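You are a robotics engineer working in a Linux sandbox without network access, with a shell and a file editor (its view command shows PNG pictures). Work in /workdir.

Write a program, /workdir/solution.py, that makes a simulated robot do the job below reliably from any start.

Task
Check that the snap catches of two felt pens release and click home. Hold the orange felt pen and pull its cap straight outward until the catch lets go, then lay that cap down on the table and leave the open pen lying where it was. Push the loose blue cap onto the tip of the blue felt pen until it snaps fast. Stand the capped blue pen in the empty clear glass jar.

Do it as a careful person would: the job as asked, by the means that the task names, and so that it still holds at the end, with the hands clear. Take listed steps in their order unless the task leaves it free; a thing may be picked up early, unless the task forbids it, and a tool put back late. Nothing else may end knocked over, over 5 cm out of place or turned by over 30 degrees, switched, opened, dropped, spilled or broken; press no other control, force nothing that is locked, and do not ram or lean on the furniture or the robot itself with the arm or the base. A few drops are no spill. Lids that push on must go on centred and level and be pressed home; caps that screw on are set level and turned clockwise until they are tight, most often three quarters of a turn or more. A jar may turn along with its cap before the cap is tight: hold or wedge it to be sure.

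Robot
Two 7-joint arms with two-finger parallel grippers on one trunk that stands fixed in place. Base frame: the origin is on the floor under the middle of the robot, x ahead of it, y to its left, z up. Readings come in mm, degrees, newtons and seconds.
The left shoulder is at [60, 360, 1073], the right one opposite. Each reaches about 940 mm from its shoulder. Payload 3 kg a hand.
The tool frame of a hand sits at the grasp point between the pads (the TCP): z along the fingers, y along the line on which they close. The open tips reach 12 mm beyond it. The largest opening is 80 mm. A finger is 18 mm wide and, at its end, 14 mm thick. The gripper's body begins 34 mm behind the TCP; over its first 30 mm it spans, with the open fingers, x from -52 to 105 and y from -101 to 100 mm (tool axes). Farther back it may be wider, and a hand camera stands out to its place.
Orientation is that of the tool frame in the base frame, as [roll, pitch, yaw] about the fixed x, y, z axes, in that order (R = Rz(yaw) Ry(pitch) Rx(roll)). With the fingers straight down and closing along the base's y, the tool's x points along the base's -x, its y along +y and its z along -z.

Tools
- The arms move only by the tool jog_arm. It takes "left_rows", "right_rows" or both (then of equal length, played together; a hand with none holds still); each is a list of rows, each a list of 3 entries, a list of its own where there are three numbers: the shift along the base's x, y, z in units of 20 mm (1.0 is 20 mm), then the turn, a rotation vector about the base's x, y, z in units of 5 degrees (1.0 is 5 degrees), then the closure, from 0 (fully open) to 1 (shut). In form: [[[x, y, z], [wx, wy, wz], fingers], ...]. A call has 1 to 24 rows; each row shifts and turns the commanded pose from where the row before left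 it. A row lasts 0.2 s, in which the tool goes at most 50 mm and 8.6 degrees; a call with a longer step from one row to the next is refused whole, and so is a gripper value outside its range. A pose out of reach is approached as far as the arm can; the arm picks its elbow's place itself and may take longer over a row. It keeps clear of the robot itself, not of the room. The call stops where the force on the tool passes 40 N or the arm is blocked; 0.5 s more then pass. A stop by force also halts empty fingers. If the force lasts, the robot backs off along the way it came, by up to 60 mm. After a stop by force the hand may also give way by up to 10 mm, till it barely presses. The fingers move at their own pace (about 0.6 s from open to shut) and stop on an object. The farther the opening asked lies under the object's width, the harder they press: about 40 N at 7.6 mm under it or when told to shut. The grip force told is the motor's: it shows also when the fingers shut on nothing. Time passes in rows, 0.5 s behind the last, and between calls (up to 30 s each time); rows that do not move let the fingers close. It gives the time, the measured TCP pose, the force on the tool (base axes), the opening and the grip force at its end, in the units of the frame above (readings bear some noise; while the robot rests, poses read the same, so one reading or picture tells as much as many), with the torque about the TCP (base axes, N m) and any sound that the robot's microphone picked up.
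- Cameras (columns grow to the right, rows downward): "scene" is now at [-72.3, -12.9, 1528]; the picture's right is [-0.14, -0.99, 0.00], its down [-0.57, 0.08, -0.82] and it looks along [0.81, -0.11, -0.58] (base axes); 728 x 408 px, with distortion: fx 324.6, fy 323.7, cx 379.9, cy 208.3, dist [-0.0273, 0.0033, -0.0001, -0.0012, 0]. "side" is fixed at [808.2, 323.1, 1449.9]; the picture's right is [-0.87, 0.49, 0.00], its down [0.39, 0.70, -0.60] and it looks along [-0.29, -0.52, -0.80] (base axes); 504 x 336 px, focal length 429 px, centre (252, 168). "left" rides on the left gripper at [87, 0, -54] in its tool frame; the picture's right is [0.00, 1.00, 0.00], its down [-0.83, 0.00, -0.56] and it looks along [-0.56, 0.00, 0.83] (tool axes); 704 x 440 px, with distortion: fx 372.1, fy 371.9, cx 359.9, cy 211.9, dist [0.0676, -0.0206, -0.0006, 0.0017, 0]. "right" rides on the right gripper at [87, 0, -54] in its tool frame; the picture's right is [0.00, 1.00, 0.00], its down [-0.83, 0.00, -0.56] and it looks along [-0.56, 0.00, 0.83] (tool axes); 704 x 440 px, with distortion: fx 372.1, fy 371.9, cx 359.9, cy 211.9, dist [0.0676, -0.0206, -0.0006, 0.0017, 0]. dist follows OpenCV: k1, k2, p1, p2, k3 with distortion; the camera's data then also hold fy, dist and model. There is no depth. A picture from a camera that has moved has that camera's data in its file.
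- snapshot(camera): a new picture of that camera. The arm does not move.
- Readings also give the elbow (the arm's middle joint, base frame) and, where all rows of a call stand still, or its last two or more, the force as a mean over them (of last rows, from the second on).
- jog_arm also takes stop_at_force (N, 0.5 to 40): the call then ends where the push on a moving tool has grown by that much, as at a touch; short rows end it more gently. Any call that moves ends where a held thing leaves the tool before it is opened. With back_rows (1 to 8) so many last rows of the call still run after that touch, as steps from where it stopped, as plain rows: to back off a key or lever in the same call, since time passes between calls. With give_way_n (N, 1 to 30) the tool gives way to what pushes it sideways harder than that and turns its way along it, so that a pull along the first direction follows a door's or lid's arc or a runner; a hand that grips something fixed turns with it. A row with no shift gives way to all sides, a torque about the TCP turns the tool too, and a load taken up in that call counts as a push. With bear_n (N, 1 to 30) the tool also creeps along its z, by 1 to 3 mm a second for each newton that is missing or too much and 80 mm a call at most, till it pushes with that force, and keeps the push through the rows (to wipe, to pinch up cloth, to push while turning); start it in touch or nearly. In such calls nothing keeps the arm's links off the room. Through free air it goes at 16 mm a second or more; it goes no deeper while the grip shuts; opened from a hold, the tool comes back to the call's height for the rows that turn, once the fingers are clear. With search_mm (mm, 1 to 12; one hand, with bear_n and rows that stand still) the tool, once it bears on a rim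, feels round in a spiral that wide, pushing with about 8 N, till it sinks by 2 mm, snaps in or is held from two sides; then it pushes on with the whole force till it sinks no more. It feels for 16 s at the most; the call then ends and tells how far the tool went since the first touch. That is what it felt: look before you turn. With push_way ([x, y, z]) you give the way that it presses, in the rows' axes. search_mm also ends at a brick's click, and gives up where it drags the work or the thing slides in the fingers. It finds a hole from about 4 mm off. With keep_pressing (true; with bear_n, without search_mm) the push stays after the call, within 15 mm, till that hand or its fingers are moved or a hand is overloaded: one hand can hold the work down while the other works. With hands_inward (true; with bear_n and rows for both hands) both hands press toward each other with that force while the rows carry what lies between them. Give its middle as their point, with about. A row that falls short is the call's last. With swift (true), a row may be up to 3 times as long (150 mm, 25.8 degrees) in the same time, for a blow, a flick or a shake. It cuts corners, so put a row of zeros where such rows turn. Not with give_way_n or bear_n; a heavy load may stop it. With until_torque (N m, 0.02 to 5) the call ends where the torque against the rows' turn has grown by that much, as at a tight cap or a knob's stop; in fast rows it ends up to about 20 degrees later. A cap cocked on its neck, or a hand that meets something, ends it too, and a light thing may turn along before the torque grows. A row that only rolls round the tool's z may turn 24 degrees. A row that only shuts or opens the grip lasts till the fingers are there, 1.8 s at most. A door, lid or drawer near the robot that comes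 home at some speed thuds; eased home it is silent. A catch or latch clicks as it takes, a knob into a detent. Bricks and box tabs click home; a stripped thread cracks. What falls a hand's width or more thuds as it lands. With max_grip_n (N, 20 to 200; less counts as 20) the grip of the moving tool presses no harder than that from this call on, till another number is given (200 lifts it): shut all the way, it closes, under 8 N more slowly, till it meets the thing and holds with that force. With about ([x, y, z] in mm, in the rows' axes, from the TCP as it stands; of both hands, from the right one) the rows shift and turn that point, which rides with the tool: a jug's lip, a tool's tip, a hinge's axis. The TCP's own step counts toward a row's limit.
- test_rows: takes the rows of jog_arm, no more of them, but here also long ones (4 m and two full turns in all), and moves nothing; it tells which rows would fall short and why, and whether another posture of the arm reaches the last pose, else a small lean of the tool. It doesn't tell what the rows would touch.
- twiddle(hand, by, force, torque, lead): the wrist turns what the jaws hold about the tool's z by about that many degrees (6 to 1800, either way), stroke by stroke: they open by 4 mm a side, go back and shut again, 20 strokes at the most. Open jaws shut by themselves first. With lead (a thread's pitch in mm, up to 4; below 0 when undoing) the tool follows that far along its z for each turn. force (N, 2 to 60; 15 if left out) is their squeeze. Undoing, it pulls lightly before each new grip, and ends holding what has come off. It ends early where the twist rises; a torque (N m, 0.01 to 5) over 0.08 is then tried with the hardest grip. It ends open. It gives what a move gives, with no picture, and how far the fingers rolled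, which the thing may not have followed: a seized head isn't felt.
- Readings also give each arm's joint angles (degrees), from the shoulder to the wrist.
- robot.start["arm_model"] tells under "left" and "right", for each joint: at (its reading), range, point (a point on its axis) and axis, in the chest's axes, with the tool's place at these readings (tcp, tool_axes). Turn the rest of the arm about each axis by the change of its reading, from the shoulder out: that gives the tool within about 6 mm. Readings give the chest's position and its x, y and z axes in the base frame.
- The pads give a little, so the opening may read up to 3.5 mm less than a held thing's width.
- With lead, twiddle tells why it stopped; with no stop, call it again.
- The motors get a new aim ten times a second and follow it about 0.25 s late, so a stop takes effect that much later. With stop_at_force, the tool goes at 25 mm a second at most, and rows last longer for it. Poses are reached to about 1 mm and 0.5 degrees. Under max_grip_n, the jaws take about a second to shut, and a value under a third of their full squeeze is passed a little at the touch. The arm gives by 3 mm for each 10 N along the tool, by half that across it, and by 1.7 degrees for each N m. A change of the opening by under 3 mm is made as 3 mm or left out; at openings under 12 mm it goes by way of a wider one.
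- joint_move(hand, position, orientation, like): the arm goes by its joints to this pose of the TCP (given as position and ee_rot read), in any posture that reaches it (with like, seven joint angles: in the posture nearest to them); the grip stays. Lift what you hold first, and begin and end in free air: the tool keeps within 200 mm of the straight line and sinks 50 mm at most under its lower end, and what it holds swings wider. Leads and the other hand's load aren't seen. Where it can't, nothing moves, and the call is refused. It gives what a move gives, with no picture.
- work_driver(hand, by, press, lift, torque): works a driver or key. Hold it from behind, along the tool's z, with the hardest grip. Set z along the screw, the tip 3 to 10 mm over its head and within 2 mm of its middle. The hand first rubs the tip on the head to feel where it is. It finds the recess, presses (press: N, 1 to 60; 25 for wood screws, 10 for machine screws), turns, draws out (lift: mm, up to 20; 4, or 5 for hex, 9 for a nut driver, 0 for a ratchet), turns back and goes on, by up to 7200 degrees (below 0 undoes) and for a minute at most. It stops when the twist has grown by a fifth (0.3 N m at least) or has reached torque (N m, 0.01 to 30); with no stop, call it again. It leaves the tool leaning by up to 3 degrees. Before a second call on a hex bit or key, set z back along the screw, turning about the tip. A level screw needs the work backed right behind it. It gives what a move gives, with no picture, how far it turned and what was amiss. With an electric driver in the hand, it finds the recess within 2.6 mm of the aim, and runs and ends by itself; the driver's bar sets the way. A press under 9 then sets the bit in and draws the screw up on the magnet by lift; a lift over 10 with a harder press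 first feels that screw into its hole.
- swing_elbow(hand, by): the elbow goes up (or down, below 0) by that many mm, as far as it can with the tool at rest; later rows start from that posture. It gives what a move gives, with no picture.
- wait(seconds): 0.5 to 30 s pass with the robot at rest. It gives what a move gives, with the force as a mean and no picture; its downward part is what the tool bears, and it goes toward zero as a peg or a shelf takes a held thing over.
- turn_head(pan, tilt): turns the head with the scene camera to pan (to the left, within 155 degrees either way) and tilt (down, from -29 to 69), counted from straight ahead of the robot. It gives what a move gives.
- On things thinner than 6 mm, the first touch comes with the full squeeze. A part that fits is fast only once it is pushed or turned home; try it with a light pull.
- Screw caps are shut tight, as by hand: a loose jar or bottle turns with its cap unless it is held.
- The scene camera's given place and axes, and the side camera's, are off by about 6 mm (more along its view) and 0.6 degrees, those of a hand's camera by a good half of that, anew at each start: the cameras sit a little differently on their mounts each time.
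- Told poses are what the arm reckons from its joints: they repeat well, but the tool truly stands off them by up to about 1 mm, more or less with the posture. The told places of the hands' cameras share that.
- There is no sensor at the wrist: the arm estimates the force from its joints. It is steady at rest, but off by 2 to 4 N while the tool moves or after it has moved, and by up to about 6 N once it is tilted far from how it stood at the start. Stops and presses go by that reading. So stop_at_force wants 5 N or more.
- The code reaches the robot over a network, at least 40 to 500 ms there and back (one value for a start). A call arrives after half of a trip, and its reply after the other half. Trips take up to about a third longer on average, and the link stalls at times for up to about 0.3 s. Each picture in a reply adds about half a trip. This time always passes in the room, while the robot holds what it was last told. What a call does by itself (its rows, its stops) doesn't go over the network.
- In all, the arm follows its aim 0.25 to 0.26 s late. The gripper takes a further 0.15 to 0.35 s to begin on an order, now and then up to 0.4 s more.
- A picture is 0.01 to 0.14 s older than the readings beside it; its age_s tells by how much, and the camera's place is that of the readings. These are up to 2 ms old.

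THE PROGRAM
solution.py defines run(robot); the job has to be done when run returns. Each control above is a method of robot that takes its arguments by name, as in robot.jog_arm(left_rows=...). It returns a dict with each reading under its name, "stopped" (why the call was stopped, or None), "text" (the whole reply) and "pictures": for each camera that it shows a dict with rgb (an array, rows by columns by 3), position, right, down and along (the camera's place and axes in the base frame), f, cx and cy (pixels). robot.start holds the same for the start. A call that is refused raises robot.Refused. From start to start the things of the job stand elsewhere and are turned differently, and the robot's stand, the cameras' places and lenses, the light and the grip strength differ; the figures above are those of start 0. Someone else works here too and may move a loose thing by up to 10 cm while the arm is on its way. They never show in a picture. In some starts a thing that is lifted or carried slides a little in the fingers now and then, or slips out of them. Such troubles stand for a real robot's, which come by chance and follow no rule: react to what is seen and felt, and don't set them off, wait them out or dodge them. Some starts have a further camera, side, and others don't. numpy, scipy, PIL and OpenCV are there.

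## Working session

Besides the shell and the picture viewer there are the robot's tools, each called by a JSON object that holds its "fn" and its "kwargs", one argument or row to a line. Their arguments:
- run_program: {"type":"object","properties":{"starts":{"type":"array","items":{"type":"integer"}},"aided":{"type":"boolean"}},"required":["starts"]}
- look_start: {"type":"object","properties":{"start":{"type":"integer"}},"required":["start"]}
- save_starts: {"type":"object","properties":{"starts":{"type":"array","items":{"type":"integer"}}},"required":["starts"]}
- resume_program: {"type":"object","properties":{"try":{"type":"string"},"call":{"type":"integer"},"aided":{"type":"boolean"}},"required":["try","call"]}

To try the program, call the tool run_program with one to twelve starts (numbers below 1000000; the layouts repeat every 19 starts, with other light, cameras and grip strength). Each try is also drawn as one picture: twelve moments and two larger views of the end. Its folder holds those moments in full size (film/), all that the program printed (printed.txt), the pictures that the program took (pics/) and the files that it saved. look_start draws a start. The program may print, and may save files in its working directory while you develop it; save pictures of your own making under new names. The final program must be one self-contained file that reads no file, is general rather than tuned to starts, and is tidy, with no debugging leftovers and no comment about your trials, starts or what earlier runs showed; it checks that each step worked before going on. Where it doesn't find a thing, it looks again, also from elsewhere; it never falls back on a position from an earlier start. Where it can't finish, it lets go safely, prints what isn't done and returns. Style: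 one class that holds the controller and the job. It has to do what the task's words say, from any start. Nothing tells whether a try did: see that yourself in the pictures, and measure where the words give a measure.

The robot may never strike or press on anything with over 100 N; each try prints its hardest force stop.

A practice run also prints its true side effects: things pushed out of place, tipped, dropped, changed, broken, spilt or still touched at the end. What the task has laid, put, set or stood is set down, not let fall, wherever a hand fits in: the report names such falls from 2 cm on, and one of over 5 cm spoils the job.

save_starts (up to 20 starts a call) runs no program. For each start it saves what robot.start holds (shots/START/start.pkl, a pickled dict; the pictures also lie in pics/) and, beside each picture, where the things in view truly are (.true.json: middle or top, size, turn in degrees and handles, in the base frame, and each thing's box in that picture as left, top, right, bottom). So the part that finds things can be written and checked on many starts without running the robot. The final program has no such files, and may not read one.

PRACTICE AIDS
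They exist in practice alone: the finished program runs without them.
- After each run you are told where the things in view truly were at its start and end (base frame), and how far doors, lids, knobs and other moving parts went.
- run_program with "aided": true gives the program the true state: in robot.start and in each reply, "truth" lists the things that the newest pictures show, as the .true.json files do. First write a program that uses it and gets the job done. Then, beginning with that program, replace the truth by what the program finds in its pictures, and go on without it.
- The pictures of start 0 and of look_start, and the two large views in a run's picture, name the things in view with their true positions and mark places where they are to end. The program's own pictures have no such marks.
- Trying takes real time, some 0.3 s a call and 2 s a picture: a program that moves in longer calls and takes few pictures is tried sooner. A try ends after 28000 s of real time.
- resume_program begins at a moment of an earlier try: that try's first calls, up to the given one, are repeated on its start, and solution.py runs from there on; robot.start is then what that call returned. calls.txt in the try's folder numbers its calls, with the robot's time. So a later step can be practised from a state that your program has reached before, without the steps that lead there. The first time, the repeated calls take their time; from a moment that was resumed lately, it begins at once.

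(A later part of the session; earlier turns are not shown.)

```bash
cd /workdir; cat src/c_see.py
```

```text
    # ------------------------------------------------------------------ pictures

    def view_of(self, hand, picture):
        """A hand camera's picture, with its corrected pose, its tones and what the hands hide."""
        axes = np.column_stack([picture["right"], picture["down"], picture["along"]])
        told = pose_of(Rotation.from_matrix(axes).as_matrix(), picture["position"])
        self.pose[hand] = told @ np.linalg.inv(MOUNT)
        rgb = cv2.GaussianBlur(np.asarray(picture["rgb"], np.float32), (0, 0), 0.8)
        red, _, blue = np.moveaxis(rgb, -1, 0)
        view = SimpleNamespace(
            pose=self.pose[hand] @ self.mount[hand], size=np.array(rgb.shape[1::-1]),
            focus=np.array([picture["f"], picture.get("fy", picture["f"])]),
            centre=np.array([picture["cx"], picture["cy"]]),
            dist=np.asarray(picture.get("dist", np.zeros(5)), float),
            tones=np.stack([blue - 1.3 * red, red - blue, rgb.min(axis=2)]), level=blue + red + 25.0)
        view.eye = view.pose[:3, 3]
        pixels = np.stack(np.meshgrid(*(np.arange(0, n, GRID) for n in view.size)), axis=-1)
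        flat = ((pixels - view.centre) / view.focus).reshape(-1, 1, 2)
        flat = cv2.undistortPoints(flat, np.eye(3), view.dist).reshape(pixels.shape)
        view.rays = unit(np.dstack([flat, np.ones(flat.shape[:2])])) @ view.pose[:3, :3].T
        view.free = np.full(flat.shape[:2], np.inf)
        for each in HANDS:
            to_tool = np.linalg.inv(self.pose[each])
            eye, rays = carry(to_tool, view.eye)[0], view.rays @ to_tool[:3, :3].T + 1e-9
            for low, high in self.boxes(self.opening(each))[int(each == hand):]:
                first, second = (low - eye) / rays, (high - eye) / rays
                enter = np.minimum(first, second).max(axis=-1)
                hit = (enter > 0) & (enter < np.maximum(first, second).min(axis=-1))
                view.free[hit] = np.minimum(view.free[hit], enter[hit])
        view.free = minimum_filter(view.free, 3)
        return view

    def look(self, hand):
        return self.view_of(hand, self.robot.snapshot(camera=hand)["pictures"][hand])

    @staticmethod
    def project(view, points):
        local = (points - view.pose[:3, 3]) @ view.pose[:3, :3]
        depth = np.maximum(local[..., 2], 0.01)
        x, y = np.clip(local[..., 0] / depth, -3, 3), np.clip(local[..., 1] / depth, -3, 3)
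        k1, k2, p1, p2, k3 = view.dist
        square = np.minimum(x * x + y * y, 2.5)
        gain = 1 + square * (k1 + square * (k2 + square * k3))
        return view.centre + view.focus * np.stack(
            [x * gain + 2 * p1 * x * y + p2 * (square + 2 * x * x),
             y * gain + p1 * (square + 2 * y * y) + 2 * p2 * x * y], axis=-1)

    def locate(self, view, points):
        """The rows and columns of points, and whether they are in plain sight."""
        pixels = np.rint(self.project(view, points)).astype(int)
        inside = np.all((pixels >= 2) & (pixels < view.size - 2), axis=-1)
        columns, rows = np.moveaxis(np.clip(pixels, 0, view.size - 1), -1, 0)
        distance = np.linalg.norm(points - view.eye, axis=-1)
        return rows, columns, inside & (distance < view.free[rows // GRID, columns // GRID] + 2)

    @staticmethod
    def on_plane(view, height, mask=True):
        """Where the chosen rays of a picture's grid meet a level plane."""
        rays = view.rays[mask & (view.rays[..., 2] < -0.35)]
        return view.eye + rays * (height - view.eye[2]) / rays[:, 2:]

    # ------------------------------------------------------------------ fitting models to pictures

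    @staticmethod
    def radius(shape, places):
        """A shape's radius at places along its axis, and whether it is coloured there."""
        table = np.array(SHAPES[shape], float)
        index = np.minimum(np.searchsorted(table[:, 1], places), len(table) - 1)
        start, end, first, last, coloured = table[index].T
        return first + (last - first) * (places - start) / (end - start), coloured > 0

    def outline(self, thing, eye):
        """Edge samples of a thing in its own frame: points, tangents, outward ways and tones."""
        marks = []

        def ring(place, radius, angles, outward, tone):
            radial = turn(UP, np.degrees(np.arctan2(eye[1], eye[0])) + np.array(angles))[..., 0]
            marks.extend((place * UP + radius * way, np.cross(UP, way), outward(way), tone)
                         for way in radial)

        if thing.shape == "jar":
            ring(JAR_HEIGHT, JAR_OUTER, range(0, 360, 12), lambda way: way, TONES["white"])
            ring(JAR_HEIGHT, JAR_INNER, range(0, 360, 12), lambda way: -way, TONES["white"])
            return [np.array(column) for column in zip(*marks)]
        stretches = SHAPES[thing.shape]
        tones = [TONES[thing.colour if stretch[4] else "white"] for stretch in stretches]
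        distance = np.hypot(eye[0], eye[1])
        for (start, end, first, last, _), tone in zip(stretches, tones):
            count = max(2, int((end - start) / 6))
            for share in (np.arange(count) + 0.5) / count:
                radius = first + share * (last - first)
                graze = np.degrees(np.arccos(min(radius / distance, 0.7)))
                ring(start + share * (end - start), radius, (-graze, graze), lambda way: way, tone)
        near = np.array([-40, -20, 0, 20, 40])
        for before, after in zip(stretches, stretches[1:]):
            if before[4] != after[4]:
                ring(after[0], max(before[3], after[2]) if eye[2] > after[0] and after[2] > before[3]
                     else min(before[3], after[2]) if eye[2] > after[0] else max(before[3], after[2]),
                     near, lambda way: UP if before[4] else -UP, TONES[thing.colour])
        for place, radius, sign, tone in ((stretches[0][0], stretches[0][2], -1, tones[0]),
                                          (stretches[-1][1], stretches[-1][3], 1, tones[-1])):
            if radius > 2:
                facing = sign * (eye[2] - place) > 0
                ring(place, radius, near + 180 * facing, lambda way: way + sign * UP, tone)
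        return [np.array(column) for column in zip(*marks)]

    def edges(self, view, pose, marks, reach):
        """Searches across each sample for its edge: pixels, normals, offsets and weights."""
        points, tangents, outwards, tones = marks
        pixels = self.project(view, carry(pose, points))
        normals = unit(self.project(view, carry(pose, points + 0.01 * tangents)) - pixels)
        normals = normals[:, ::-1] * (1, -1)
        ways = self.project(view, carry(pose, points + 0.1 * outwards)) - pixels
        normals *= np.where(np.sum(normals * ways, axis=1) < 0, -1, 1)[:, None]
        steps = np.arange(-reach - 1.5, reach + 1.6, 0.5)
        line = pixels[:, None] + steps[:, None] * normals[:, None]
        layers = np.broadcast_to(tones[:, None], line.shape[:2])
        profile = map_coordinates(view.tones, [layers, line[..., 1], line[..., 0]], order=1,
                                  mode="nearest")
        drop, steps = profile[:, :-4] - profile[:, 4:], steps[2:-2]
        best = np.argmax((drop * (1 - 0.4 * (steps / reach) ** 2))[:, 1:-1], axis=1) + 1
        before, peak, after = (drop[np.arange(len(best)), best + k] for k in (-1, 0, 1))
        fraction = np.clip(0.5 * (before - after) / np.minimum(before - 2 * peak + after, -1e-6), -1, 1)
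        return pixels, normals, steps[best] + 0.5 * fraction, np.clip((peak - 4) / 14, 0, 1)

    def fit(self, views, marks_from, pose, spread, reach=4.0, pivot=0.0):
        """Moves a pose till its model's edges lie on those in the pictures.

        spread: how far it may go along its x, y and z, and turn about its x and y through the
        pivot on its axis. Returns the pose and the share of visible samples that met an edge.
        """
        def moved(change):
            rotation = Rotation.from_rotvec([change[3], change[4], 0], degrees=True).as_matrix()
            return pose @ along(pivot) @ pose_of(rotation, change[:3]) @ along(-pivot)

        change, prior = np.zeros(5), np.diag(4.0 / np.square(spread))
        for share in (1.0, 0.7, 0.4, 0.2, 0.0):
            now, parts = moved(change), []
            for view in views:
                marks, seen = marks_from(view, now)
                scale = view.focus[0] / np.linalg.norm(now[:3, 3] - view.eye)
                width = 2.5 + share * reach * scale
                pixels, normals, offsets, weights = self.edges(view, now, marks, width)
                slopes = np.column_stack([
                    np.sum((self.project(view, carry(moved(change + step), marks[0])) - pixels)
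                           * normals, axis=1) / 0.05 for step in 0.05 * np.eye(5)])
                parts.append(np.column_stack([slopes, offsets, weights,
                                              np.full(len(seen), 0.3 * width)])[seen])
            rows = np.vstack(parts)
            if len(rows) < 8:
                return pose, 0.0
            slopes, (offsets, weights, tolerance), step = rows[:, :5], rows[:, 5:].T, np.zeros(5)
            for _ in range(6):
                trust = weights / (1 + ((offsets - slopes @ step) / tolerance) ** 2)
                step = np.linalg.solve(slopes.T @ (slopes * trust[:, None]) + prior,
                                       slopes.T @ (trust * offsets) - prior @ change)
            change += step
        return moved(change), np.mean((np.abs(offsets - slopes @ step) < 1.6) & (weights > 0.3))

    def refine(self, views, thing, pose, spread, reach=4.0, pivot=0.0):
        def marks_from(view, now):
            marks = self.outline(thing, carry(np.linalg.inv(now), view.eye)[0])
            return marks, self.locate(view, carry(now, marks[0]))[2]

        return self.fit(views, marks_from, pose, spread, reach, pivot)

    def calibrate(self, hand, view):
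        """Finds where the camera sits on the hand from the edges of the fingers in its picture."""
        half = np.array([0, self.opening(hand) / 2, 0])
        samples = [((point + half) * mirror, np.subtract(end, start) * mirror, dark * mirror,
                    TONES["white"])
                   for mirror in np.array([(1, 1, 1), (1, -1, 1)])
                   for start, end, dark, count in FINGER_EDGES
                   for point in np.linspace(start, end, count)]
        marks = [np.array(column) for column in zip(*samples)]
        tool = view.pose @ np.linalg.inv(MOUNT)
        normals = self.edges(view, tool, marks, 1.0)[1]
        steps = np.arange(-12, 12.1, 0.7)
        shifts = combinations(steps, steps, steps[::2]).T @ view.pose[:3, :3].T
        pixels = self.project(view, carry(tool, marks[0]) + shifts[:, None])
        shade = np.log(view.tones[TONES["white"]] + 15)
        light, dark = (map_coordinates(shade, (pixels + side * normals).T[::-1], order=0,
                                       mode="nearest") for side in (-2.5, 2.5))
        tool = shifted(tool, shifts[np.argmax(np.tanh((light - dark) / 0.4).mean(axis=0))])
        tool, support = self.fit([view], lambda *_: (marks, np.ones(len(samples), bool)), tool,
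                                 (5, 5, 5, 0.01, 0.01), reach=0.5)
        if support > 0.6:
            self.mount[hand] = np.linalg.inv(tool) @ view.pose
        return support > 0.6

    def likeness(self, view, thing, poses):
        """How well a thing at each pose explains the picture (0 to 1), and the share in sight."""
        if thing.shape == "jar":
            ring = turn(UP, np.arange(0, 360, 12))[..., 0]
            middle = (JAR_OUTER + JAR_INNER) / 2
            found = [self.locate(view, carry(poses, JAR_HEIGHT * UP + radius * ring))
                     for radius in (middle, middle - 6, middle + 6)]
            rim, inner, outer = (view.tones[TONES["white"], rows, columns]
                                 for rows, columns, _ in found)
            scores = np.clip((rim - np.maximum(inner, outer)) / 25, 0, 1)
            seen = found[0][2] & found[2][2]
            return (scores * seen).sum(axis=-1) / np.maximum(seen.sum(axis=-1), 1), seen.mean(axis=-1)
        places = np.array(PROBES[thing.shape], float)
        radii, coloured = self.radius(thing.shape, places)
        colour = TONES[thing.colour]
        tones, radii = np.where(coloured, colour, TONES["white"]), radii[:, None]
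        axes, points = poses[..., None, :3, 2], carry(poses, np.outer(places, UP))
        sight = unit(view.eye - points)
        sideways = unit(np.cross(axes, sight)) * (radii + 4.5)
        rows, columns, seen = self.locate(view, points + radii * unit(across(sight, axes)))
        inside, paint = view.tones[tones, rows, columns], view.tones[colour, rows, columns]
        purity = np.clip((paint / view.level[rows, columns] - 0.08) / 0.15, 0, 1)
        flanks = [view.tones[(tones, *self.locate(view, points + sign * sideways)[:2])]
                  for sign in (1, -1)]
        scores = np.clip((inside - np.maximum(*flanks)) / 25, 0, 1)
        scores *= np.where(coloured, purity, 1 - purity)
        scores = (scores * seen).sum(axis=-1) / np.maximum(seen.sum(axis=-1), 1)
        stretches = SHAPES[thing.shape]
        for index, end in ((0, stretches[0][0]), (-1, stretches[-1][1])):
            way = unit(across(axes[..., 0, :] * np.sign(end - places[index]), sight[..., index, :]))
            beyond = carry(poses, end * UP)[..., 0, :] + way * (radii[index] + 4.5)
            end_rows, end_columns, end_seen = self.locate(view, beyond)
            drop = inside[..., index] - view.tones[tones[index], end_rows, end_columns]
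            scores *= np.where(end_seen & seen[..., index], np.clip(0.6 + drop / 60, 0.6, 1), 1)
        painted = np.where(seen & coloured, 0.5 + 0.5 * purity, 1).min(axis=-1)
        return scores * painted, seen.mean(axis=-1)

    # ------------------------------------------------------------------ finding things

    def guesses(self, view, thing, table):
        """Poses on a table of that height at which the picture might show the thing."""
        if thing.shape == "jar":
            return pose_of(position=self.on_plane(view, table + JAR_HEIGHT) - JAR_HEIGHT * UP)
        paint = view.tones[TONES[thing.colour], ::GRID, ::GRID]
        seeds = ((paint > 0.18 * view.level[::GRID, ::GRID])
                 & (paint > minimum_filter(paint, 9) + 30))
        if thing.shape != "cap":
            white = view.tones[TONES["white"], ::GRID, ::GRID]
            seeds &= -minimum_filter(-white, 7) > white + 25
            points = self.on_plane(view, table + 14, seeds) - 7 * UP
            return (lying(points[:, None], np.arange(0, 360, 5)) @ along(68.0)).reshape(-1, 4, 4)
        points = self.on_plane(view, table + 8, seeds)
        flat = lying(points[:, None], np.arange(0, 180, 15)).reshape(-1, 4, 4)
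        upright = pose_of(position=self.on_plane(view, table + CAP_LENGTH / 2, seeds))
        return np.concatenate([flat, upright]) @ along(-CAP_LENGTH / 2)

    def settle(self, views, thing, pose, slack, reach=4.0):
        """Refines the pose of a thing that rests on the table; slack is the play in height."""
        if abs(pose[2, 2]) > 0.5:
            return self.refine(views, thing, pose, (8, 8, slack, 0.01, 0.01), reach)
        middle = CAP_LENGTH / 2 if thing.shape == "cap" else -30.0
        return self.refine(views, thing, pose, (slack, 8, 8, 10, 0.01), reach, middle)

    def rating(self, views, thing, pose):
        """How well the pictures bear out a pose (0 to 1), allowing for each camera's own error."""
        total = weight = 0.0
        for view in views:
            if self.likeness(view, thing, pose)[1] > 0.3:
                play = 0.012 * np.linalg.norm(pose[:3, 3] - view.eye)
                own, support = self.refine([view], thing, pose, (play, play, play, 1, 1), play)
                score, seen = self.likeness(view, thing, own)
                total, weight = total + score * support * seen ** 2, weight + seen ** 2
        return total / max(weight, 0.4)

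    def detect(self, views, thing, tables, slack):
        """The best supported pose of a thing in the pictures, with its score."""
        found = []
        for view, table in itertools.product(views, tables):
            poses = self.guesses(view, thing, table) if view.eye[2] > table + 130 else []
            if not len(poses):
                continue
            poses = poses[self.plausible(thing, poses)]
            scores, seen = self.likeness(view, thing, poses)
            scores *= np.minimum(1, seen / 0.8) ** 2
            for _ in range(6):
                if len(scores) and scores.max() > 0.3:
                    pose = poses[np.argmax(scores)]
                    shown = sum(np.prod(self.likeness(other, thing, pose)) for other in views)
                    found.append((scores.max() + 0.3 * shown, view, pose))
                    scores[(np.linalg.norm(poses[:, :3, 3] - pose[:3, 3], axis=1) < 20)
                           & (np.abs(poses[:, :3, 2] @ pose[:3, 2]) > 0.5)] = 0
        best = 0.0, None
        for _, view, pose in sorted(found, key=lambda entry: -entry[0])[:8]:
            pose, _ = self.settle([view], thing, pose, slack)
            score = self.rating(views, thing, pose)
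            if score > best[0]:
                best = score, pose
        return best

    def plausible(self, thing, poses):
        """Which poses lie near the work and, for a cap, not on a pen."""
        keep = np.ones(len(poses), bool)
        if self.middle is not None:
            keep &= np.linalg.norm(poses[:, :2, 3] - self.middle[:2], axis=1) < 480
        pen = self.things.get(f"{thing.colour} pen")
        if thing.shape == "cap" and pen.pose is not None:
            centres = carry(poses, CAP_LENGTH / 2 * UP)
            keep &= np.linalg.norm(centres - self.spheres(pen, pen.pose)[:, :3], axis=-1).min(axis=1) > 12
        return keep
```

```bash
cd /workdir; cat src/d_move.py
```

```text
    # ------------------------------------------------------------------ judging poses

    def wrist(self, hand, poses):
        """The wrist's distance from the shoulder, its bend, and its roll from the range's middle."""
        x, z = poses[..., :3, 0], poses[..., :3, 2]
        arm = poses[..., :3, 3] - WRIST_BACK * z - self.shoulder[hand]
        arm = arm - WRIST_OFFSET * unit(across(arm, z))
        forearm = unit(unit(arm) - 0.25 * UP)
        zero = -across(forearm, z)
        roll = np.arctan2(np.sum(np.cross(zero, x) * z, axis=-1), np.sum(zero * x, axis=-1))
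        return (np.linalg.norm(arm, axis=-1),
                np.degrees(np.arccos(np.clip(np.sum(forearm * z, axis=-1), -1, 1))),
                (225 - SIDE[hand] * np.degrees(roll)) % 360 - 180)

    def strain(self, hand, poses):
        """How awkward each pose is for the arm; infinite where it is out of reach."""
        distance, bend, roll = self.wrist(hand, poses)
        lean = np.degrees(np.arccos(np.clip(-poses[..., 2, 2], -1, 1)))
        crossing = -SIDE[hand] * (poses[..., 1, 3] - WRIST_BACK * poses[..., 1, 2])
        excess = ((distance - 640) / 45, (330 - distance) / 50, (np.abs(roll) - 90) / 35,
                  (40 - bend) / 15, lean / 45, (lean - 55) / 12, (crossing + 40) / 100)
        cost = sum(np.maximum(each, 0) ** 2 for each in excess)
        return np.where((distance < WRIST_REACH) & (np.abs(roll) < 155), cost, np.inf)

    def apart(self, hand, relative, opening):
        """The gap between the hands and their loads, for this hand's poses in the other's frame."""
        other = OTHER[hand]
        own, theirs = self.boxes(opening), self.boxes(self.opening(other))
        parts = slice(-4 if self.load[hand] and self.load[other] else None)  # loads may be joined
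        return np.minimum.reduce([box_gap(relative, own, theirs),
                                  sphere_gap(relative, own[parts], self.cargo(other)),
                                  sphere_gap(np.linalg.inv(relative), theirs[parts], self.cargo(hand))])

    def room(self, hand, poses, opening, extra=np.empty((0, 4))):
        """The gap that a hand and its load leave to the table's things and the hand to the table."""
        boxes, cargo = self.boxes(opening), self.cargo(hand)
        obstacles = np.vstack([extra] + [self.spheres(thing, thing.pose)
                                         for thing in self.resting() if thing.found])
        tilt = poses[..., None, 2, :3]
        lowest = np.minimum(tilt * boxes[:, 0], tilt * boxes[:, 1]).sum(axis=-1)
        lowest[..., -4:] += 12  # the fingers are meant to come down to the table
        gaps = np.minimum(lowest.min(axis=-1) + poses[..., 2, 3] - self.table,
                          sphere_gap(poses, boxes, obstacles))
        for sphere in cargo[::2]:
            distances = np.linalg.norm(carry(poses, sphere[:3]) - obstacles[:, :3], axis=-1)
            gaps = np.minimum(gaps, (distances - obstacles[:, 3]).min(axis=-1, initial=np.inf) - sphere[3])
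        return gaps

    def clearance(self, hand, poses, opening):
        other, cargo = self.pose[OTHER[hand]], self.cargo(OTHER[hand])
        cargo[:, :3] = carry(other, cargo[:, :3])
        return np.minimum(self.room(hand, poses, opening, cargo),
                          self.apart(hand, np.linalg.inv(other) @ poses, opening))

    @staticmethod
    def tightness(gaps):
        """The cost of passing something so closely."""
        return np.where(gaps > 6, (np.maximum(22 - gaps, 0) / 8) ** 2, np.inf)

    def path_costs(self, hand, paths, gauge):
        """The cost of short paths of poses by the arm's strain and by the gaps that a gauge finds."""
        costs = self.strain(hand, paths).max(axis=-1)
        usable = np.isfinite(costs)
        costs[usable] += self.tightness(gauge(hand, paths[usable], READY_OPENING).min(axis=-1))
        return costs

    # ------------------------------------------------------------------ moving

    def row(self, hand, step):
        return [(step[:3] / 20).tolist(), (step[3:] / 5).tolist(), self.closure[hand]]

    def command(self, control, **arguments):
        try:
            return control(**arguments)
        except self.robot.Refused as refusal:
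            raise RuntimeError(f"a call was refused: {refusal}") from refusal

    def drive(self, hand, legs, pace=40.0, **options):
        """Moves a hand along legs, pace mm to a row. Returns whether an expected touch ended it."""
        rows = []
        for step in legs:
            count = int(max(np.linalg.norm(step[:3]) / pace, np.linalg.norm(step[3:]) / 8)) + 1
            rows += [self.row(hand, np.zeros(6))] * bool(rows) + [self.row(hand, step / count)] * count
        for first in range(0, len(rows), 24):
            self.note(self.command(self.robot.jog_arm, **{f"{hand}_rows": rows[first:first + 24]},
                                   **options))
            self.check_loads()
            if self.reading["stopped"]:
                if "stop_at_force" not in options:
                    raise RuntimeError(f"the {hand} arm stopped: {self.reading['stopped']}")
                return True
        return False

    def check_loads(self):
        for hand, thing in self.load.items():
            if thing and not 9 < self.opening(hand) < 20:
                thing.pose, thing.found, self.load[hand] = self.held_pose(hand), False, None
                raise RuntimeError(f"the {thing.name} slipped out of the {hand} hand")

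    def move(self, hand, pose, **options):
        return self.drive(hand, [leg(self.pose[hand], pose)], **options)

    def shift(self, hand, shift, **options):
        return self.drive(hand, [np.concatenate([shift, np.zeros(3)])], **options)

    def set_fingers(self, hand, opening):
        closure = 1 - opening / 80
        if closure != self.closure[hand]:
            self.closure[hand] = closure
            self.drive(hand, [np.zeros(6)])

    def reachable(self, hand, legs):
        reply = self.command(self.robot.test_rows, **{f"{hand}_rows": [self.row(hand, step)
                                                                       for step in legs]})
        return "every row is in reach" in reply["text"]

    def is_clear(self, hand, legs):
        """Whether a way keeps off everything and leaves the wrist within its range of roll."""
        poses = follow(self.pose[hand], legs)
        if np.abs(np.diff(self.wrist(hand, poses)[2])).max() > 150:
            return False
        gaps = self.clearance(hand, poses, self.opening(hand))
        if self.load[hand]:
            heights = carry(poses, self.cargo(hand)[:, :3])[..., 2].min(axis=-1) - self.table
            gaps = np.minimum(gaps, heights - 10)
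        ends = [gaps[end] - 2 + 0.2 * np.linalg.norm(poses[:, :3, 3] - poses[end, :3, 3], axis=1)
                for end in (0, -1)]
        return np.all(gaps >= np.minimum(np.minimum(*ends), 20))

    def ways(self, hand, goal):
        """Lists of legs to a pose: the straight one, then ever wider ones, turning either way round."""
        start = self.pose[hand]
        for back, rise, out in DETOURS:
            ends = [start @ along(-back), goal @ along(-back)]
            top = max(end[2, 3] for end in ends) + (rise or 0)
            high = [shifted(end, (0, SIDE[hand] * out, 0 if rise is None else top - end[2, 3]))
                    for end in ends]
            stops = [start, ends[0], *high, ends[1], goal]
            legs = np.array([leg(*pair) for pair in zip(stops, stops[1:])])
            needed = (np.abs(legs).max(axis=1) > 0.5) | (np.arange(5) == 2)
            yield list(legs[needed])
            angle = np.linalg.norm(legs[2, 3:])
            if angle > 50:
                legs[2, 3:] *= 1 - 360 / angle
                yield list(legs[needed])

    def route(self, hand, path):
        """Legs to a path's first pose, from where the arm can follow the rest of it; else None."""
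        rest = [leg(*pair) for pair in zip(path, path[1:])]
        clear = (legs for legs in self.ways(hand, path[0]) if self.is_clear(hand, legs))
        return next((legs for legs in itertools.islice(clear, 3) if self.reachable(hand, legs + rest)), None)

    def travel(self, hand, paths, costs, purpose):
        """Takes a hand to the start of the cheapest path that it can follow; returns its index."""
        costs = costs.copy()
        for _ in range(10):
            best = int(np.argmin(costs))
            if not np.isfinite(costs[best]):
                break
            legs = self.route(hand, paths[best])
            if legs is not None:
                self.drive(hand, legs)
                return best
            costs += 3 * (np.abs(paths[:, 0, :3, :3] - paths[best, 0, :3, :3]).max(axis=(1, 2)) < 0.3)
            costs[best] = np.inf
        raise RuntimeError(f"the {hand} hand found no way {purpose}")

    def go_near(self, hand, position, tip=0.0):
        """Takes a hand, fingers down or tipped back, to a free place at or near a position."""
        back, out, up, yaw = combinations((0, 60, 120, 200, -60, -120), (0, 70), (0, 60, 130), (0, -30, 30))
        poses = pose_of(turn(UP, yaw) @ turn((0, 1, 0), tip) @ FINGERS_DOWN,
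                        position + np.column_stack([-back, SIDE[hand] * out, up]))
        costs = self.path_costs(hand, poses[:, None], self.clearance)
        costs += (np.abs(back) + out + up + np.abs(yaw)) / 25
        self.travel(hand, poses[:, None], costs, "to a free place")
        self.raise_elbow(hand)

    def raise_elbow(self, hand):
        """Brings an elbow that has wandered sideways back up."""
        arm = unit(carry(self.pose[hand], -WRIST_BACK * UP)[0] - self.shoulder[hand])
        elbow = across(self.reading[f"{hand}_elbow"] - self.shoulder[hand], arm)
        if unit(elbow) @ unit(across(UP, arm)) < 0.8:
            self.note(self.command(self.robot.swing_elbow, hand=hand, by=250))
            self.check_loads()

    def make_way(self, hand, spot):
        """Moves a hand aside unless it is well clear of a spot where the other one is to work."""
        if SIDE[hand] * (self.pose[hand][1, 3] - spot[1]) < 250 or self.pose[hand][2, 2] > -0.7:
            self.go_near(hand, np.array([self.middle[0] - 20, spot[1] + SIDE[hand] * 290,
                                         self.table + (90 if self.load[hand] else 180)]))
```

```bash
cd /workdir; cat src/e_hands.py
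```

```text
    # ------------------------------------------------------------------ keeping track of things

    def find_table(self):
        """Sweeps the hands over their reach till a pen shows; its size tells the table's height."""
        height = max(self.pose[hand][2, 3] for hand in HANDS) + 40
        for stop in (None, (430, 170, 25), (620, 170, 10), (430, 430, 25), (620, 430, 10)):
            views = []
            for hand in HANDS:
                if stop:
                    self.go_near(hand, np.array([stop[0], SIDE[hand] * stop[1], height]), stop[2])
                self.calibrate(hand, self.look(hand))
                views.append(self.look(hand))
            for pen in (self.things["orange pen"], self.things["blue pen"]):
                score, pose = self.detect(views, pen, np.arange(*TABLE_HEIGHTS, 22.0), 30)
                if score > 0.75:
                    self.table = pose[2, 3] - 7
                    self.middle = carry(pose, -32 * UP)[0] - 7 * UP
                    self.middle[1] -= np.clip(self.middle[1], -150, 150)
                    return
        raise RuntimeError("no felt pen is in sight")

    def survey(self):
        """Finds everything that rests on the table, looking from as many places as it takes."""
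        self.views = []
        for thing in self.resting():
            thing.found = thing.found and thing.shape == "jar"
        missing = [thing for thing in self.resting() if not self.in_jar(thing)]
        for ahead, out, up, tip in VANTAGES:
            for hand in sorted(HANDS, key=lambda each: SIDE[each] * (self.pose[each][1, 3] - self.middle[1])):
                offset = np.array([ahead, SIDE[hand] * out, up]) + self.random.uniform(-15, 15, 3)
                self.go_near(hand, self.middle + offset, tip)
                self.views.append(self.look(hand))
            for thing in list(missing):
                if self.search(thing):
                    missing.remove(thing)
            if not missing:
                return
        for thing in missing:
            thing.found = False

    def search(self, thing):
        score, pose = self.detect(self.views[-4:], thing, [self.table], 4)
        if score > 0.62:
            thing.pose, thing.found = self.settle(self.views[-4:], thing, pose, 4)[0], True
        return score > 0.62

    def confirm(self, hand, thing):
        """Looks closely at a thing on the table, and at the jar if it is in sight."""
        view, jar = self.look(hand), self.things["jar"]
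        pose, _ = self.settle([view], thing, thing.pose, 6, reach=9)
        pose, _ = self.settle([view], thing, pose, 3)
        if self.rating([view], thing, pose) < 0.5:
            thing.found = False
            raise RuntimeError(f"the {thing.name} is not where it was")
        thing.pose = pose
        if thing.shape in ("open", "capped"):
            self.table = self.middle[2] = pose[2, 3] - (7.7 if thing.shape == "capped" else 7.0)
            for other in self.resting():
                if other.found and other is not thing and not self.in_jar(other):
                    other.pose[2, 3] = self.table + 7.5 * (abs(other.pose[2, 2]) < 0.5)
        if thing is not jar and jar.found:
            pose, _ = self.settle([view], jar, jar.pose, 1, reach=8)
            if self.rating([view], jar, pose) > 0.5:
                jar.pose = pose

    def track(self, view, thing, poses, penalties, spread, pivot):
        """The best fit that starts from the first of some poses or from the likeliest others."""
        scores = np.prod(self.likeness(view, thing, poses), axis=0)
        likeliest = np.argsort(penalties - scores / max(scores.max(), 1e-6))[:4]
        best = poses[0], 0.3
        for pose in poses[[0, *likeliest]]:
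            pose, _ = self.refine([view], thing, pose, spread, pivot=pivot)
            pose, support = self.refine([view], thing, pose, np.divide(spread, 2), 1.0, pivot)
            if support > best[1] + 0.04:
                best = pose, support
        return best

    def inspect_load(self, hand, view=None):
        """Measures how a thing sits in the fingers, where it may have slid or swung."""
        thing = self.load[hand]
        x, z, swung = combinations(outward(18, 3), outward(9, 3), outward(30, 6))
        slips = pose_of(turn((0, 1, 0), swung), np.column_stack([x, 0 * x, z]))
        view = view or self.look(hand)
        pose, support = self.track(view, thing, self.pose[hand] @ slips @ np.linalg.inv(thing.hold),
                                   (np.hypot(x, z) + np.abs(swung) / 2) / 150, (3, 0.6, 4, 0.6, 5),
                                   thing.hold[2, 3])
        thing.hold = np.linalg.inv(pose) @ self.pose[hand]
        return support

    def sight(self, hand, view):
        """Where this hand's camera sees the other hand's load; the arms' own reckonings differ."""
        thing = self.load[OTHER[hand]]
        shifts = combinations(*[outward(12, 3)] * 3).T
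        pose, support = self.track(view, thing, shifted(self.held_pose(OTHER[hand]), shifts),
                                   np.linalg.norm(shifts, axis=1) / 100, (4, 4, 4, 1, 1), 0.0)
        if support < 0.4:
            raise RuntimeError(f"the {hand} hand's camera can't make out the {thing.name}")
        return pose

    # ------------------------------------------------------------------ taking and leaving things

    @staticmethod
    def holds(*kinds):
        """Tool poses in a thing's frame, closing along its y, and their costs; later kinds cost more."""
        holds, costs = [], []
        for rank, kind in enumerate(kinds):
            places, best_place, leans, best_lean = HOLDS[kind]
            place, lean, flip = combinations(places, leans, (180, 0))
            sine, cosine = np.abs(np.sin(np.radians(lean))), np.cos(np.radians(lean))
            depth, ease = (2 + 0 * lean, 45) if kind == "end" else (12 - (5.2 - 8.5 * sine) / cosine, 14)
            holds.append(along(place) @ pose_of(turn((0, 1, 0), lean + 90) @ turn(UP, flip))
                         @ along(-depth))
            costs.append(((place - best_place) / 20) ** 2 + ((lean - best_lean) / ease) ** 2
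                         + (flip == 0) * (place < 0) + 8 * rank)
        return np.concatenate(holds), np.concatenate(costs)

    def errand_costs(self, hand, holds, goals):
        """What it costs to bring a thing, held in each way, to the best of some poses."""
        if goals is None:
            return np.zeros(len(holds))
        tools = goals[0] @ holds[:, None]
        costs = self.strain(hand, tools) + goals[1]
        chosen = np.arange(len(holds))[:, None], np.argsort(costs, axis=1)[:, :3000 // len(holds)]
        costs = costs[chosen] + self.tightness(self.room(hand, tools[chosen], READY_OPENING))
        return np.minimum(costs.min(axis=1), HOPELESS)

    def capping_costs(self, holds):
        """How tight it is for the other hand to push a cap on a pen that is held in each way."""
        ends, costs = self.holds("end")
        tools = pose_of(turn(UP, np.arange(0, 360, 30))) @ ends[np.argmin(costs)]
        gaps = box_gap(np.linalg.inv(holds)[..., None, :, :] @ tools, self.boxes(16), self.boxes(16))
        return np.minimum(self.tightness(gaps.max(axis=-1) - 5), HOPELESS)

    def choices(self, hand, thing, kinds, rolls, goals):
        """Holds of some kinds at each roll about the thing's axis: holds, tool poses and costs."""
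        holds, costs = self.holds(*kinds)
        costs += np.minimum(self.errand_costs(hand, holds, goals), 12 if thing.name == "orange pen" else np.inf)
        if thing.name == "blue pen" and kinds[0] == "barrel":
            costs += self.capping_costs(holds)
        tools = pose_of(turn(UP, rolls))[:, None] @ holds
        return np.tile(holds, (len(rolls), 1, 1)), tools.reshape(-1, 4, 4), np.tile(costs, len(rolls))

    def grasps(self, hand, thing, goals=None):
        """The choices for taking a thing off the table."""
        if not thing.found:
            raise RuntimeError(f"the {thing.name} was not found")
        kinds, rolls = {"cap": ["side"], "capped": ["barrel", "side"], "open": ["barrel"]}[thing.shape], [0]
        if abs(thing.pose[2, 2]) > 0.5:
            kinds, rolls = ["end"], np.arange(0, 360, 15)
        holds, tools, costs = self.choices(hand, thing, kinds, rolls, goals)
        paths = (thing.pose @ tools)[:, None] @ along([-100.0, -45.0, -20.0, 0.0])
        return holds, tools, costs + self.path_costs(hand, paths, self.room)

    def grasp_cost(self, hand, thing, goals=None):
        if self.holder(thing):
            return 0.0 if self.load[hand] is thing else np.inf
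        return np.inf if self.load[hand] else self.grasps(hand, thing, goals)[2].min()

    def pick(self, hand, thing, goals=None):
        self.make_way(OTHER[hand], thing.pose[:3, 3])
        self.set_fingers(hand, READY_OPENING)
        for heights in ([-100.0, -45.0, 0.0], [-45.0, 0.0]):
            holds, tools, costs = self.grasps(hand, thing, goals)
            paths = (thing.pose @ tools)[:, None] @ along(heights)
            detour = np.abs(paths[:, 0, :3, :3] - self.pose[hand][:3, :3]).max(axis=(1, 2))
            best = self.travel(hand, paths, costs + 0.5 * detour, f"to the {thing.name}")
            self.confirm(hand, thing)
        self.seize(hand, thing, thing.pose @ tools[best])
        if thing.name == "orange pen" and self.home is None:
            self.home = thing.pose
        thing.hold, thing.placed, self.load[hand] = holds[best], False, thing
        self.shift(hand, 45 * UP, pace=15)
        self.inspect_load(hand)

    def seize(self, hand, thing, pose):
        """Closes in on a thing with care and shuts the fingers on it."""
        self.move(hand, pose @ along(-33.0))
        if self.move(hand, pose, pace=4, stop_at_force=TOUCH + 2):
            if np.linalg.norm(self.pose[hand][:3, 3] - pose[:3, 3]) > 5:
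                raise RuntimeError(f"the {hand} hand met something short of the {thing.name}")
            self.shift(hand, -1.2 * pose[:3, 2])
        self.set_fingers(hand, 0.0)
        if not 9 < self.opening(hand) < 20:
            raise RuntimeError(f"the {hand} hand missed the {thing.name}")

    def let_go(self, hand, distance=60.0):
        self.load[hand] = None
        self.set_fingers(hand, READY_OPENING)
        self.move(hand, self.pose[hand] @ along(-distance), pace=15)

    def approach(self, hand, goals, heights):
        """Carries a load to above the best of some poses; returns that pose."""
        thing, (poses, costs) = self.load[hand], goals
        tools = poses @ thing.hold
        paths = shifted(tools[:, None], np.outer(heights, UP))
        costs = costs + self.path_costs(hand, paths, self.room)
        self.make_way(OTHER[hand], tools[np.argmin(costs), :3, 3])
        return poses[self.travel(hand, paths, costs, f"to set the {thing.name} down")]

    def lower(self, hand, pose):
        """Lowers a load till it is felt to stand at a pose, and lets it go."""
        thing = self.load[hand]
        goal = pose @ thing.hold
        touched = (self.move(hand, shifted(goal, 5 * UP), pace=4, stop_at_force=TOUCH)
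                   or self.move(hand, shifted(goal, -7 * UP), pace=1.2, stop_at_force=TOUCH))
        if self.pose[hand][2, 3] > goal[2, 3] + 6 or not touched and goal[2, 3] > self.table + 60:
            self.shift(hand, 30 * UP, pace=10)
            raise RuntimeError(f"the {thing.name} did not come to rest at the right height")
        thing.pose, thing.found = pose, True
        self.let_go(hand)

    def put_down(self, hand, goals):
        thing = self.load[hand]
        pose = self.approach(hand, goals, (45.0, 20.0, 0.0))
        self.inspect_load(hand)
        self.move(hand, shifted(pose @ thing.hold, 30 * UP))
        self.lower(hand, pose)
        self.confirm(hand, thing)

    def free_spots(self, thing, anchor):
        """Poses in which a thing would rest on bare table near a point, with their costs."""
        x, y, heading = combinations(outward(60, 20), outward(160, 20), range(0, 360, 30))
        points = np.column_stack([anchor[0] + x, anchor[1] + y, np.full(len(x), self.table)])
        first, last = SHAPES[thing.shape][0][0], SHAPES[thing.shape][-1][1]
        flat = lying(points + 7.5 * UP, heading) @ along(-(first + last) / 2)
        patches = carry(flat, combinations([7.5], (-20, 0, 20), np.linspace(first - 20, last + 20, 7)).T)
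        clutter = np.ones(len(flat))
        for view in self.views:
            rows, columns, seen = self.locate(view, patches)
            shade = view.tones[TONES["white"], rows, columns]
            hue = view.tones[TONES["orange"], rows, columns] / view.level[rows, columns]
            odd = ((np.abs(shade - np.median(shade, axis=1, keepdims=True)) > 30)
                   | (np.abs(hue - np.median(hue)) > 0.11))
            clutter = np.minimum(clutter, (odd | ~seen).mean(axis=1))
        costs = np.hypot(x / 40, y / 80) + 20 * clutter
        pen = self.things["orange pen"]
        if self.home is not None and thing is not pen:
            reserved = self.spheres(pen, self.home)[::2, :2]
            costs[np.linalg.norm(patches[..., None, :2] - reserved, axis=-1).min(axis=(1, 2)) < 22] = np.inf
        upright = pose_of(turn(UP, heading), points) @ along(-first)
        return np.concatenate([flat, upright]), np.concatenate([costs, costs + 15])

    # ------------------------------------------------------------------ working with both hands

    def meet(self, hand, paths, costs, also=None):
        """Presents a hand's load to the other hand and brings that one to the start of a path.

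        paths: for each choice, the other tool's poses in the frame of the load. also: poses in that
        frame that only have to be clear of the first hand. Returns the index of the choice.
        """
        thing, other = self.load[hand], OTHER[hand]
        opening = self.opening(other) if self.load[other] else READY_OPENING
        every = paths if also is None else np.concatenate([paths, also], axis=1)
        costs = costs + self.tightness(self.apart(other, np.linalg.inv(thing.hold) @ every,
                                                  opening).min(axis=1) + 3)
        choices = np.argsort(costs)[:120]
        station = self.middle + (-10, 0, 130)
        samples = self.random.normal(size=(1500, 6)) * (50, 70, 20, 30, 30, 90)
        for spread in (0.35, 0.15, 0.0):
            tilt = Rotation.from_rotvec(samples[:, 3:] * (1, 1, 0), degrees=True).as_matrix()
            poses = pose_of(tilt @ turn(UP, samples[:, 5]) @ FINGERS_DOWN) @ np.linalg.inv(thing.hold)
            poses[:, :3, 3] = station + samples[:, :3]
            partner = self.strain(other, poses[:, None, None] @ paths[choices][:, [0, -1]]).max(axis=-1)
            partner += costs[choices]
            totals = (partner.min(axis=1) + self.strain(hand, poses @ thing.hold)
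                      + np.sum((samples[:, :3] / (70, 110, 35)) ** 2, axis=1))
            keep = np.argsort(totals)[:150]
            poses, totals, best = poses[keep], totals[keep], choices[partner.argmin(axis=1)[keep]]
            gaps = np.minimum(self.room(hand, poses @ thing.hold, READY_OPENING),
                              self.room(other, poses[:, None] @ paths[best], opening).min(axis=1))
            totals += self.tightness(gaps - 12)
            samples = np.repeat(samples[keep][np.argsort(totals)[:20]], 40, axis=0)
            samples += spread * self.random.normal(size=samples.shape) * (50, 70, 20, 30, 30, 60)
        self.make_way(other, poses[np.argmin(totals), :3, 3])
        self.travel(hand, (poses @ thing.hold)[:, None], totals, "to meet the other")
        if not self.load[other]:
            self.set_fingers(other, READY_OPENING)
        paths = self.held_pose(hand) @ paths
        return self.travel(other, paths, costs + self.path_costs(other, paths, self.room),
                           f"to the {thing.name}")

    def join_hands(self, hand, kind, goals=None, pull=0.0):
        """The empty hand takes hold of what the given hand holds; returns its hold on that."""
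        thing, other = self.load[hand], OTHER[hand]
        holds, tools, costs = self.choices(other, thing, [kind], np.arange(0, 360, 15), goals)
        paths = np.concatenate([tools[:, None] @ along([-55.0, -25.0, 0.0]),
                                (along(pull) @ tools)[:, None]], axis=1)
        parting = shifted(tools[:, None], np.outer((0,) if pull else (30, 60), thing.hold[:3, 2]))
        best = self.meet(hand, paths, costs, parting)
        planned = self.held_pose(hand)
        self.inspect_load(hand)
        if np.abs(leg(planned, self.held_pose(hand))).max() > 15:
            raise RuntimeError(f"the {thing.name} has shifted in the {hand} hand")
        self.move(other, self.sight(other, self.look(other)) @ tools[best] @ along(-35.0), pace=10)
        self.seize(other, thing, self.sight(other, self.look(other)) @ tools[best])
        return holds[best]

    def hand_over(self, thing, kind, goals=None):
        hand = self.holder(thing)
        thing.hold = self.join_hands(hand, kind, goals)
        self.load[OTHER[hand]] = thing
        self.let_go(hand)

    def pass_on(self, pen, goals=None):
        """Gets a pen into the other hand, by way of the table if there is room on it."""
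        hand = self.holder(pen)
        poses, costs = self.free_spots(pen, self.middle)
        holds, hold_costs = self.holds("barrel")
        tools = poses[:, None] @ holds[np.argsort(hold_costs + 2 * (holds[:, 0, 2] < 0.99))[:8]]
        costs += self.path_costs(OTHER[hand], tools[:, :, None], self.room).min(axis=1)
        if self.can_place(hand, pen.hold, (poses, costs)):
            self.put_down(hand, (poses, costs))
            self.pick(OTHER[hand], pen, goals)
        else:
            self.hand_over(pen, "barrel", goals)

    def fetch(self, thing, goals=None):
        """Takes a thing up with the hand that suits, unless it is held; returns that hand."""
        if not self.holder(thing):
            costs = {hand: self.grasp_cost(hand, thing, goals) for hand in HANDS if not self.load[hand]}
            self.pick(min(costs, key=costs.get), thing, goals)
        return self.holder(thing)

    def can_place(self, hand, holds, goals):
        return self.errand_costs(hand, np.reshape(holds, (-1, 4, 4)), goals).min() < HOPELESS
```

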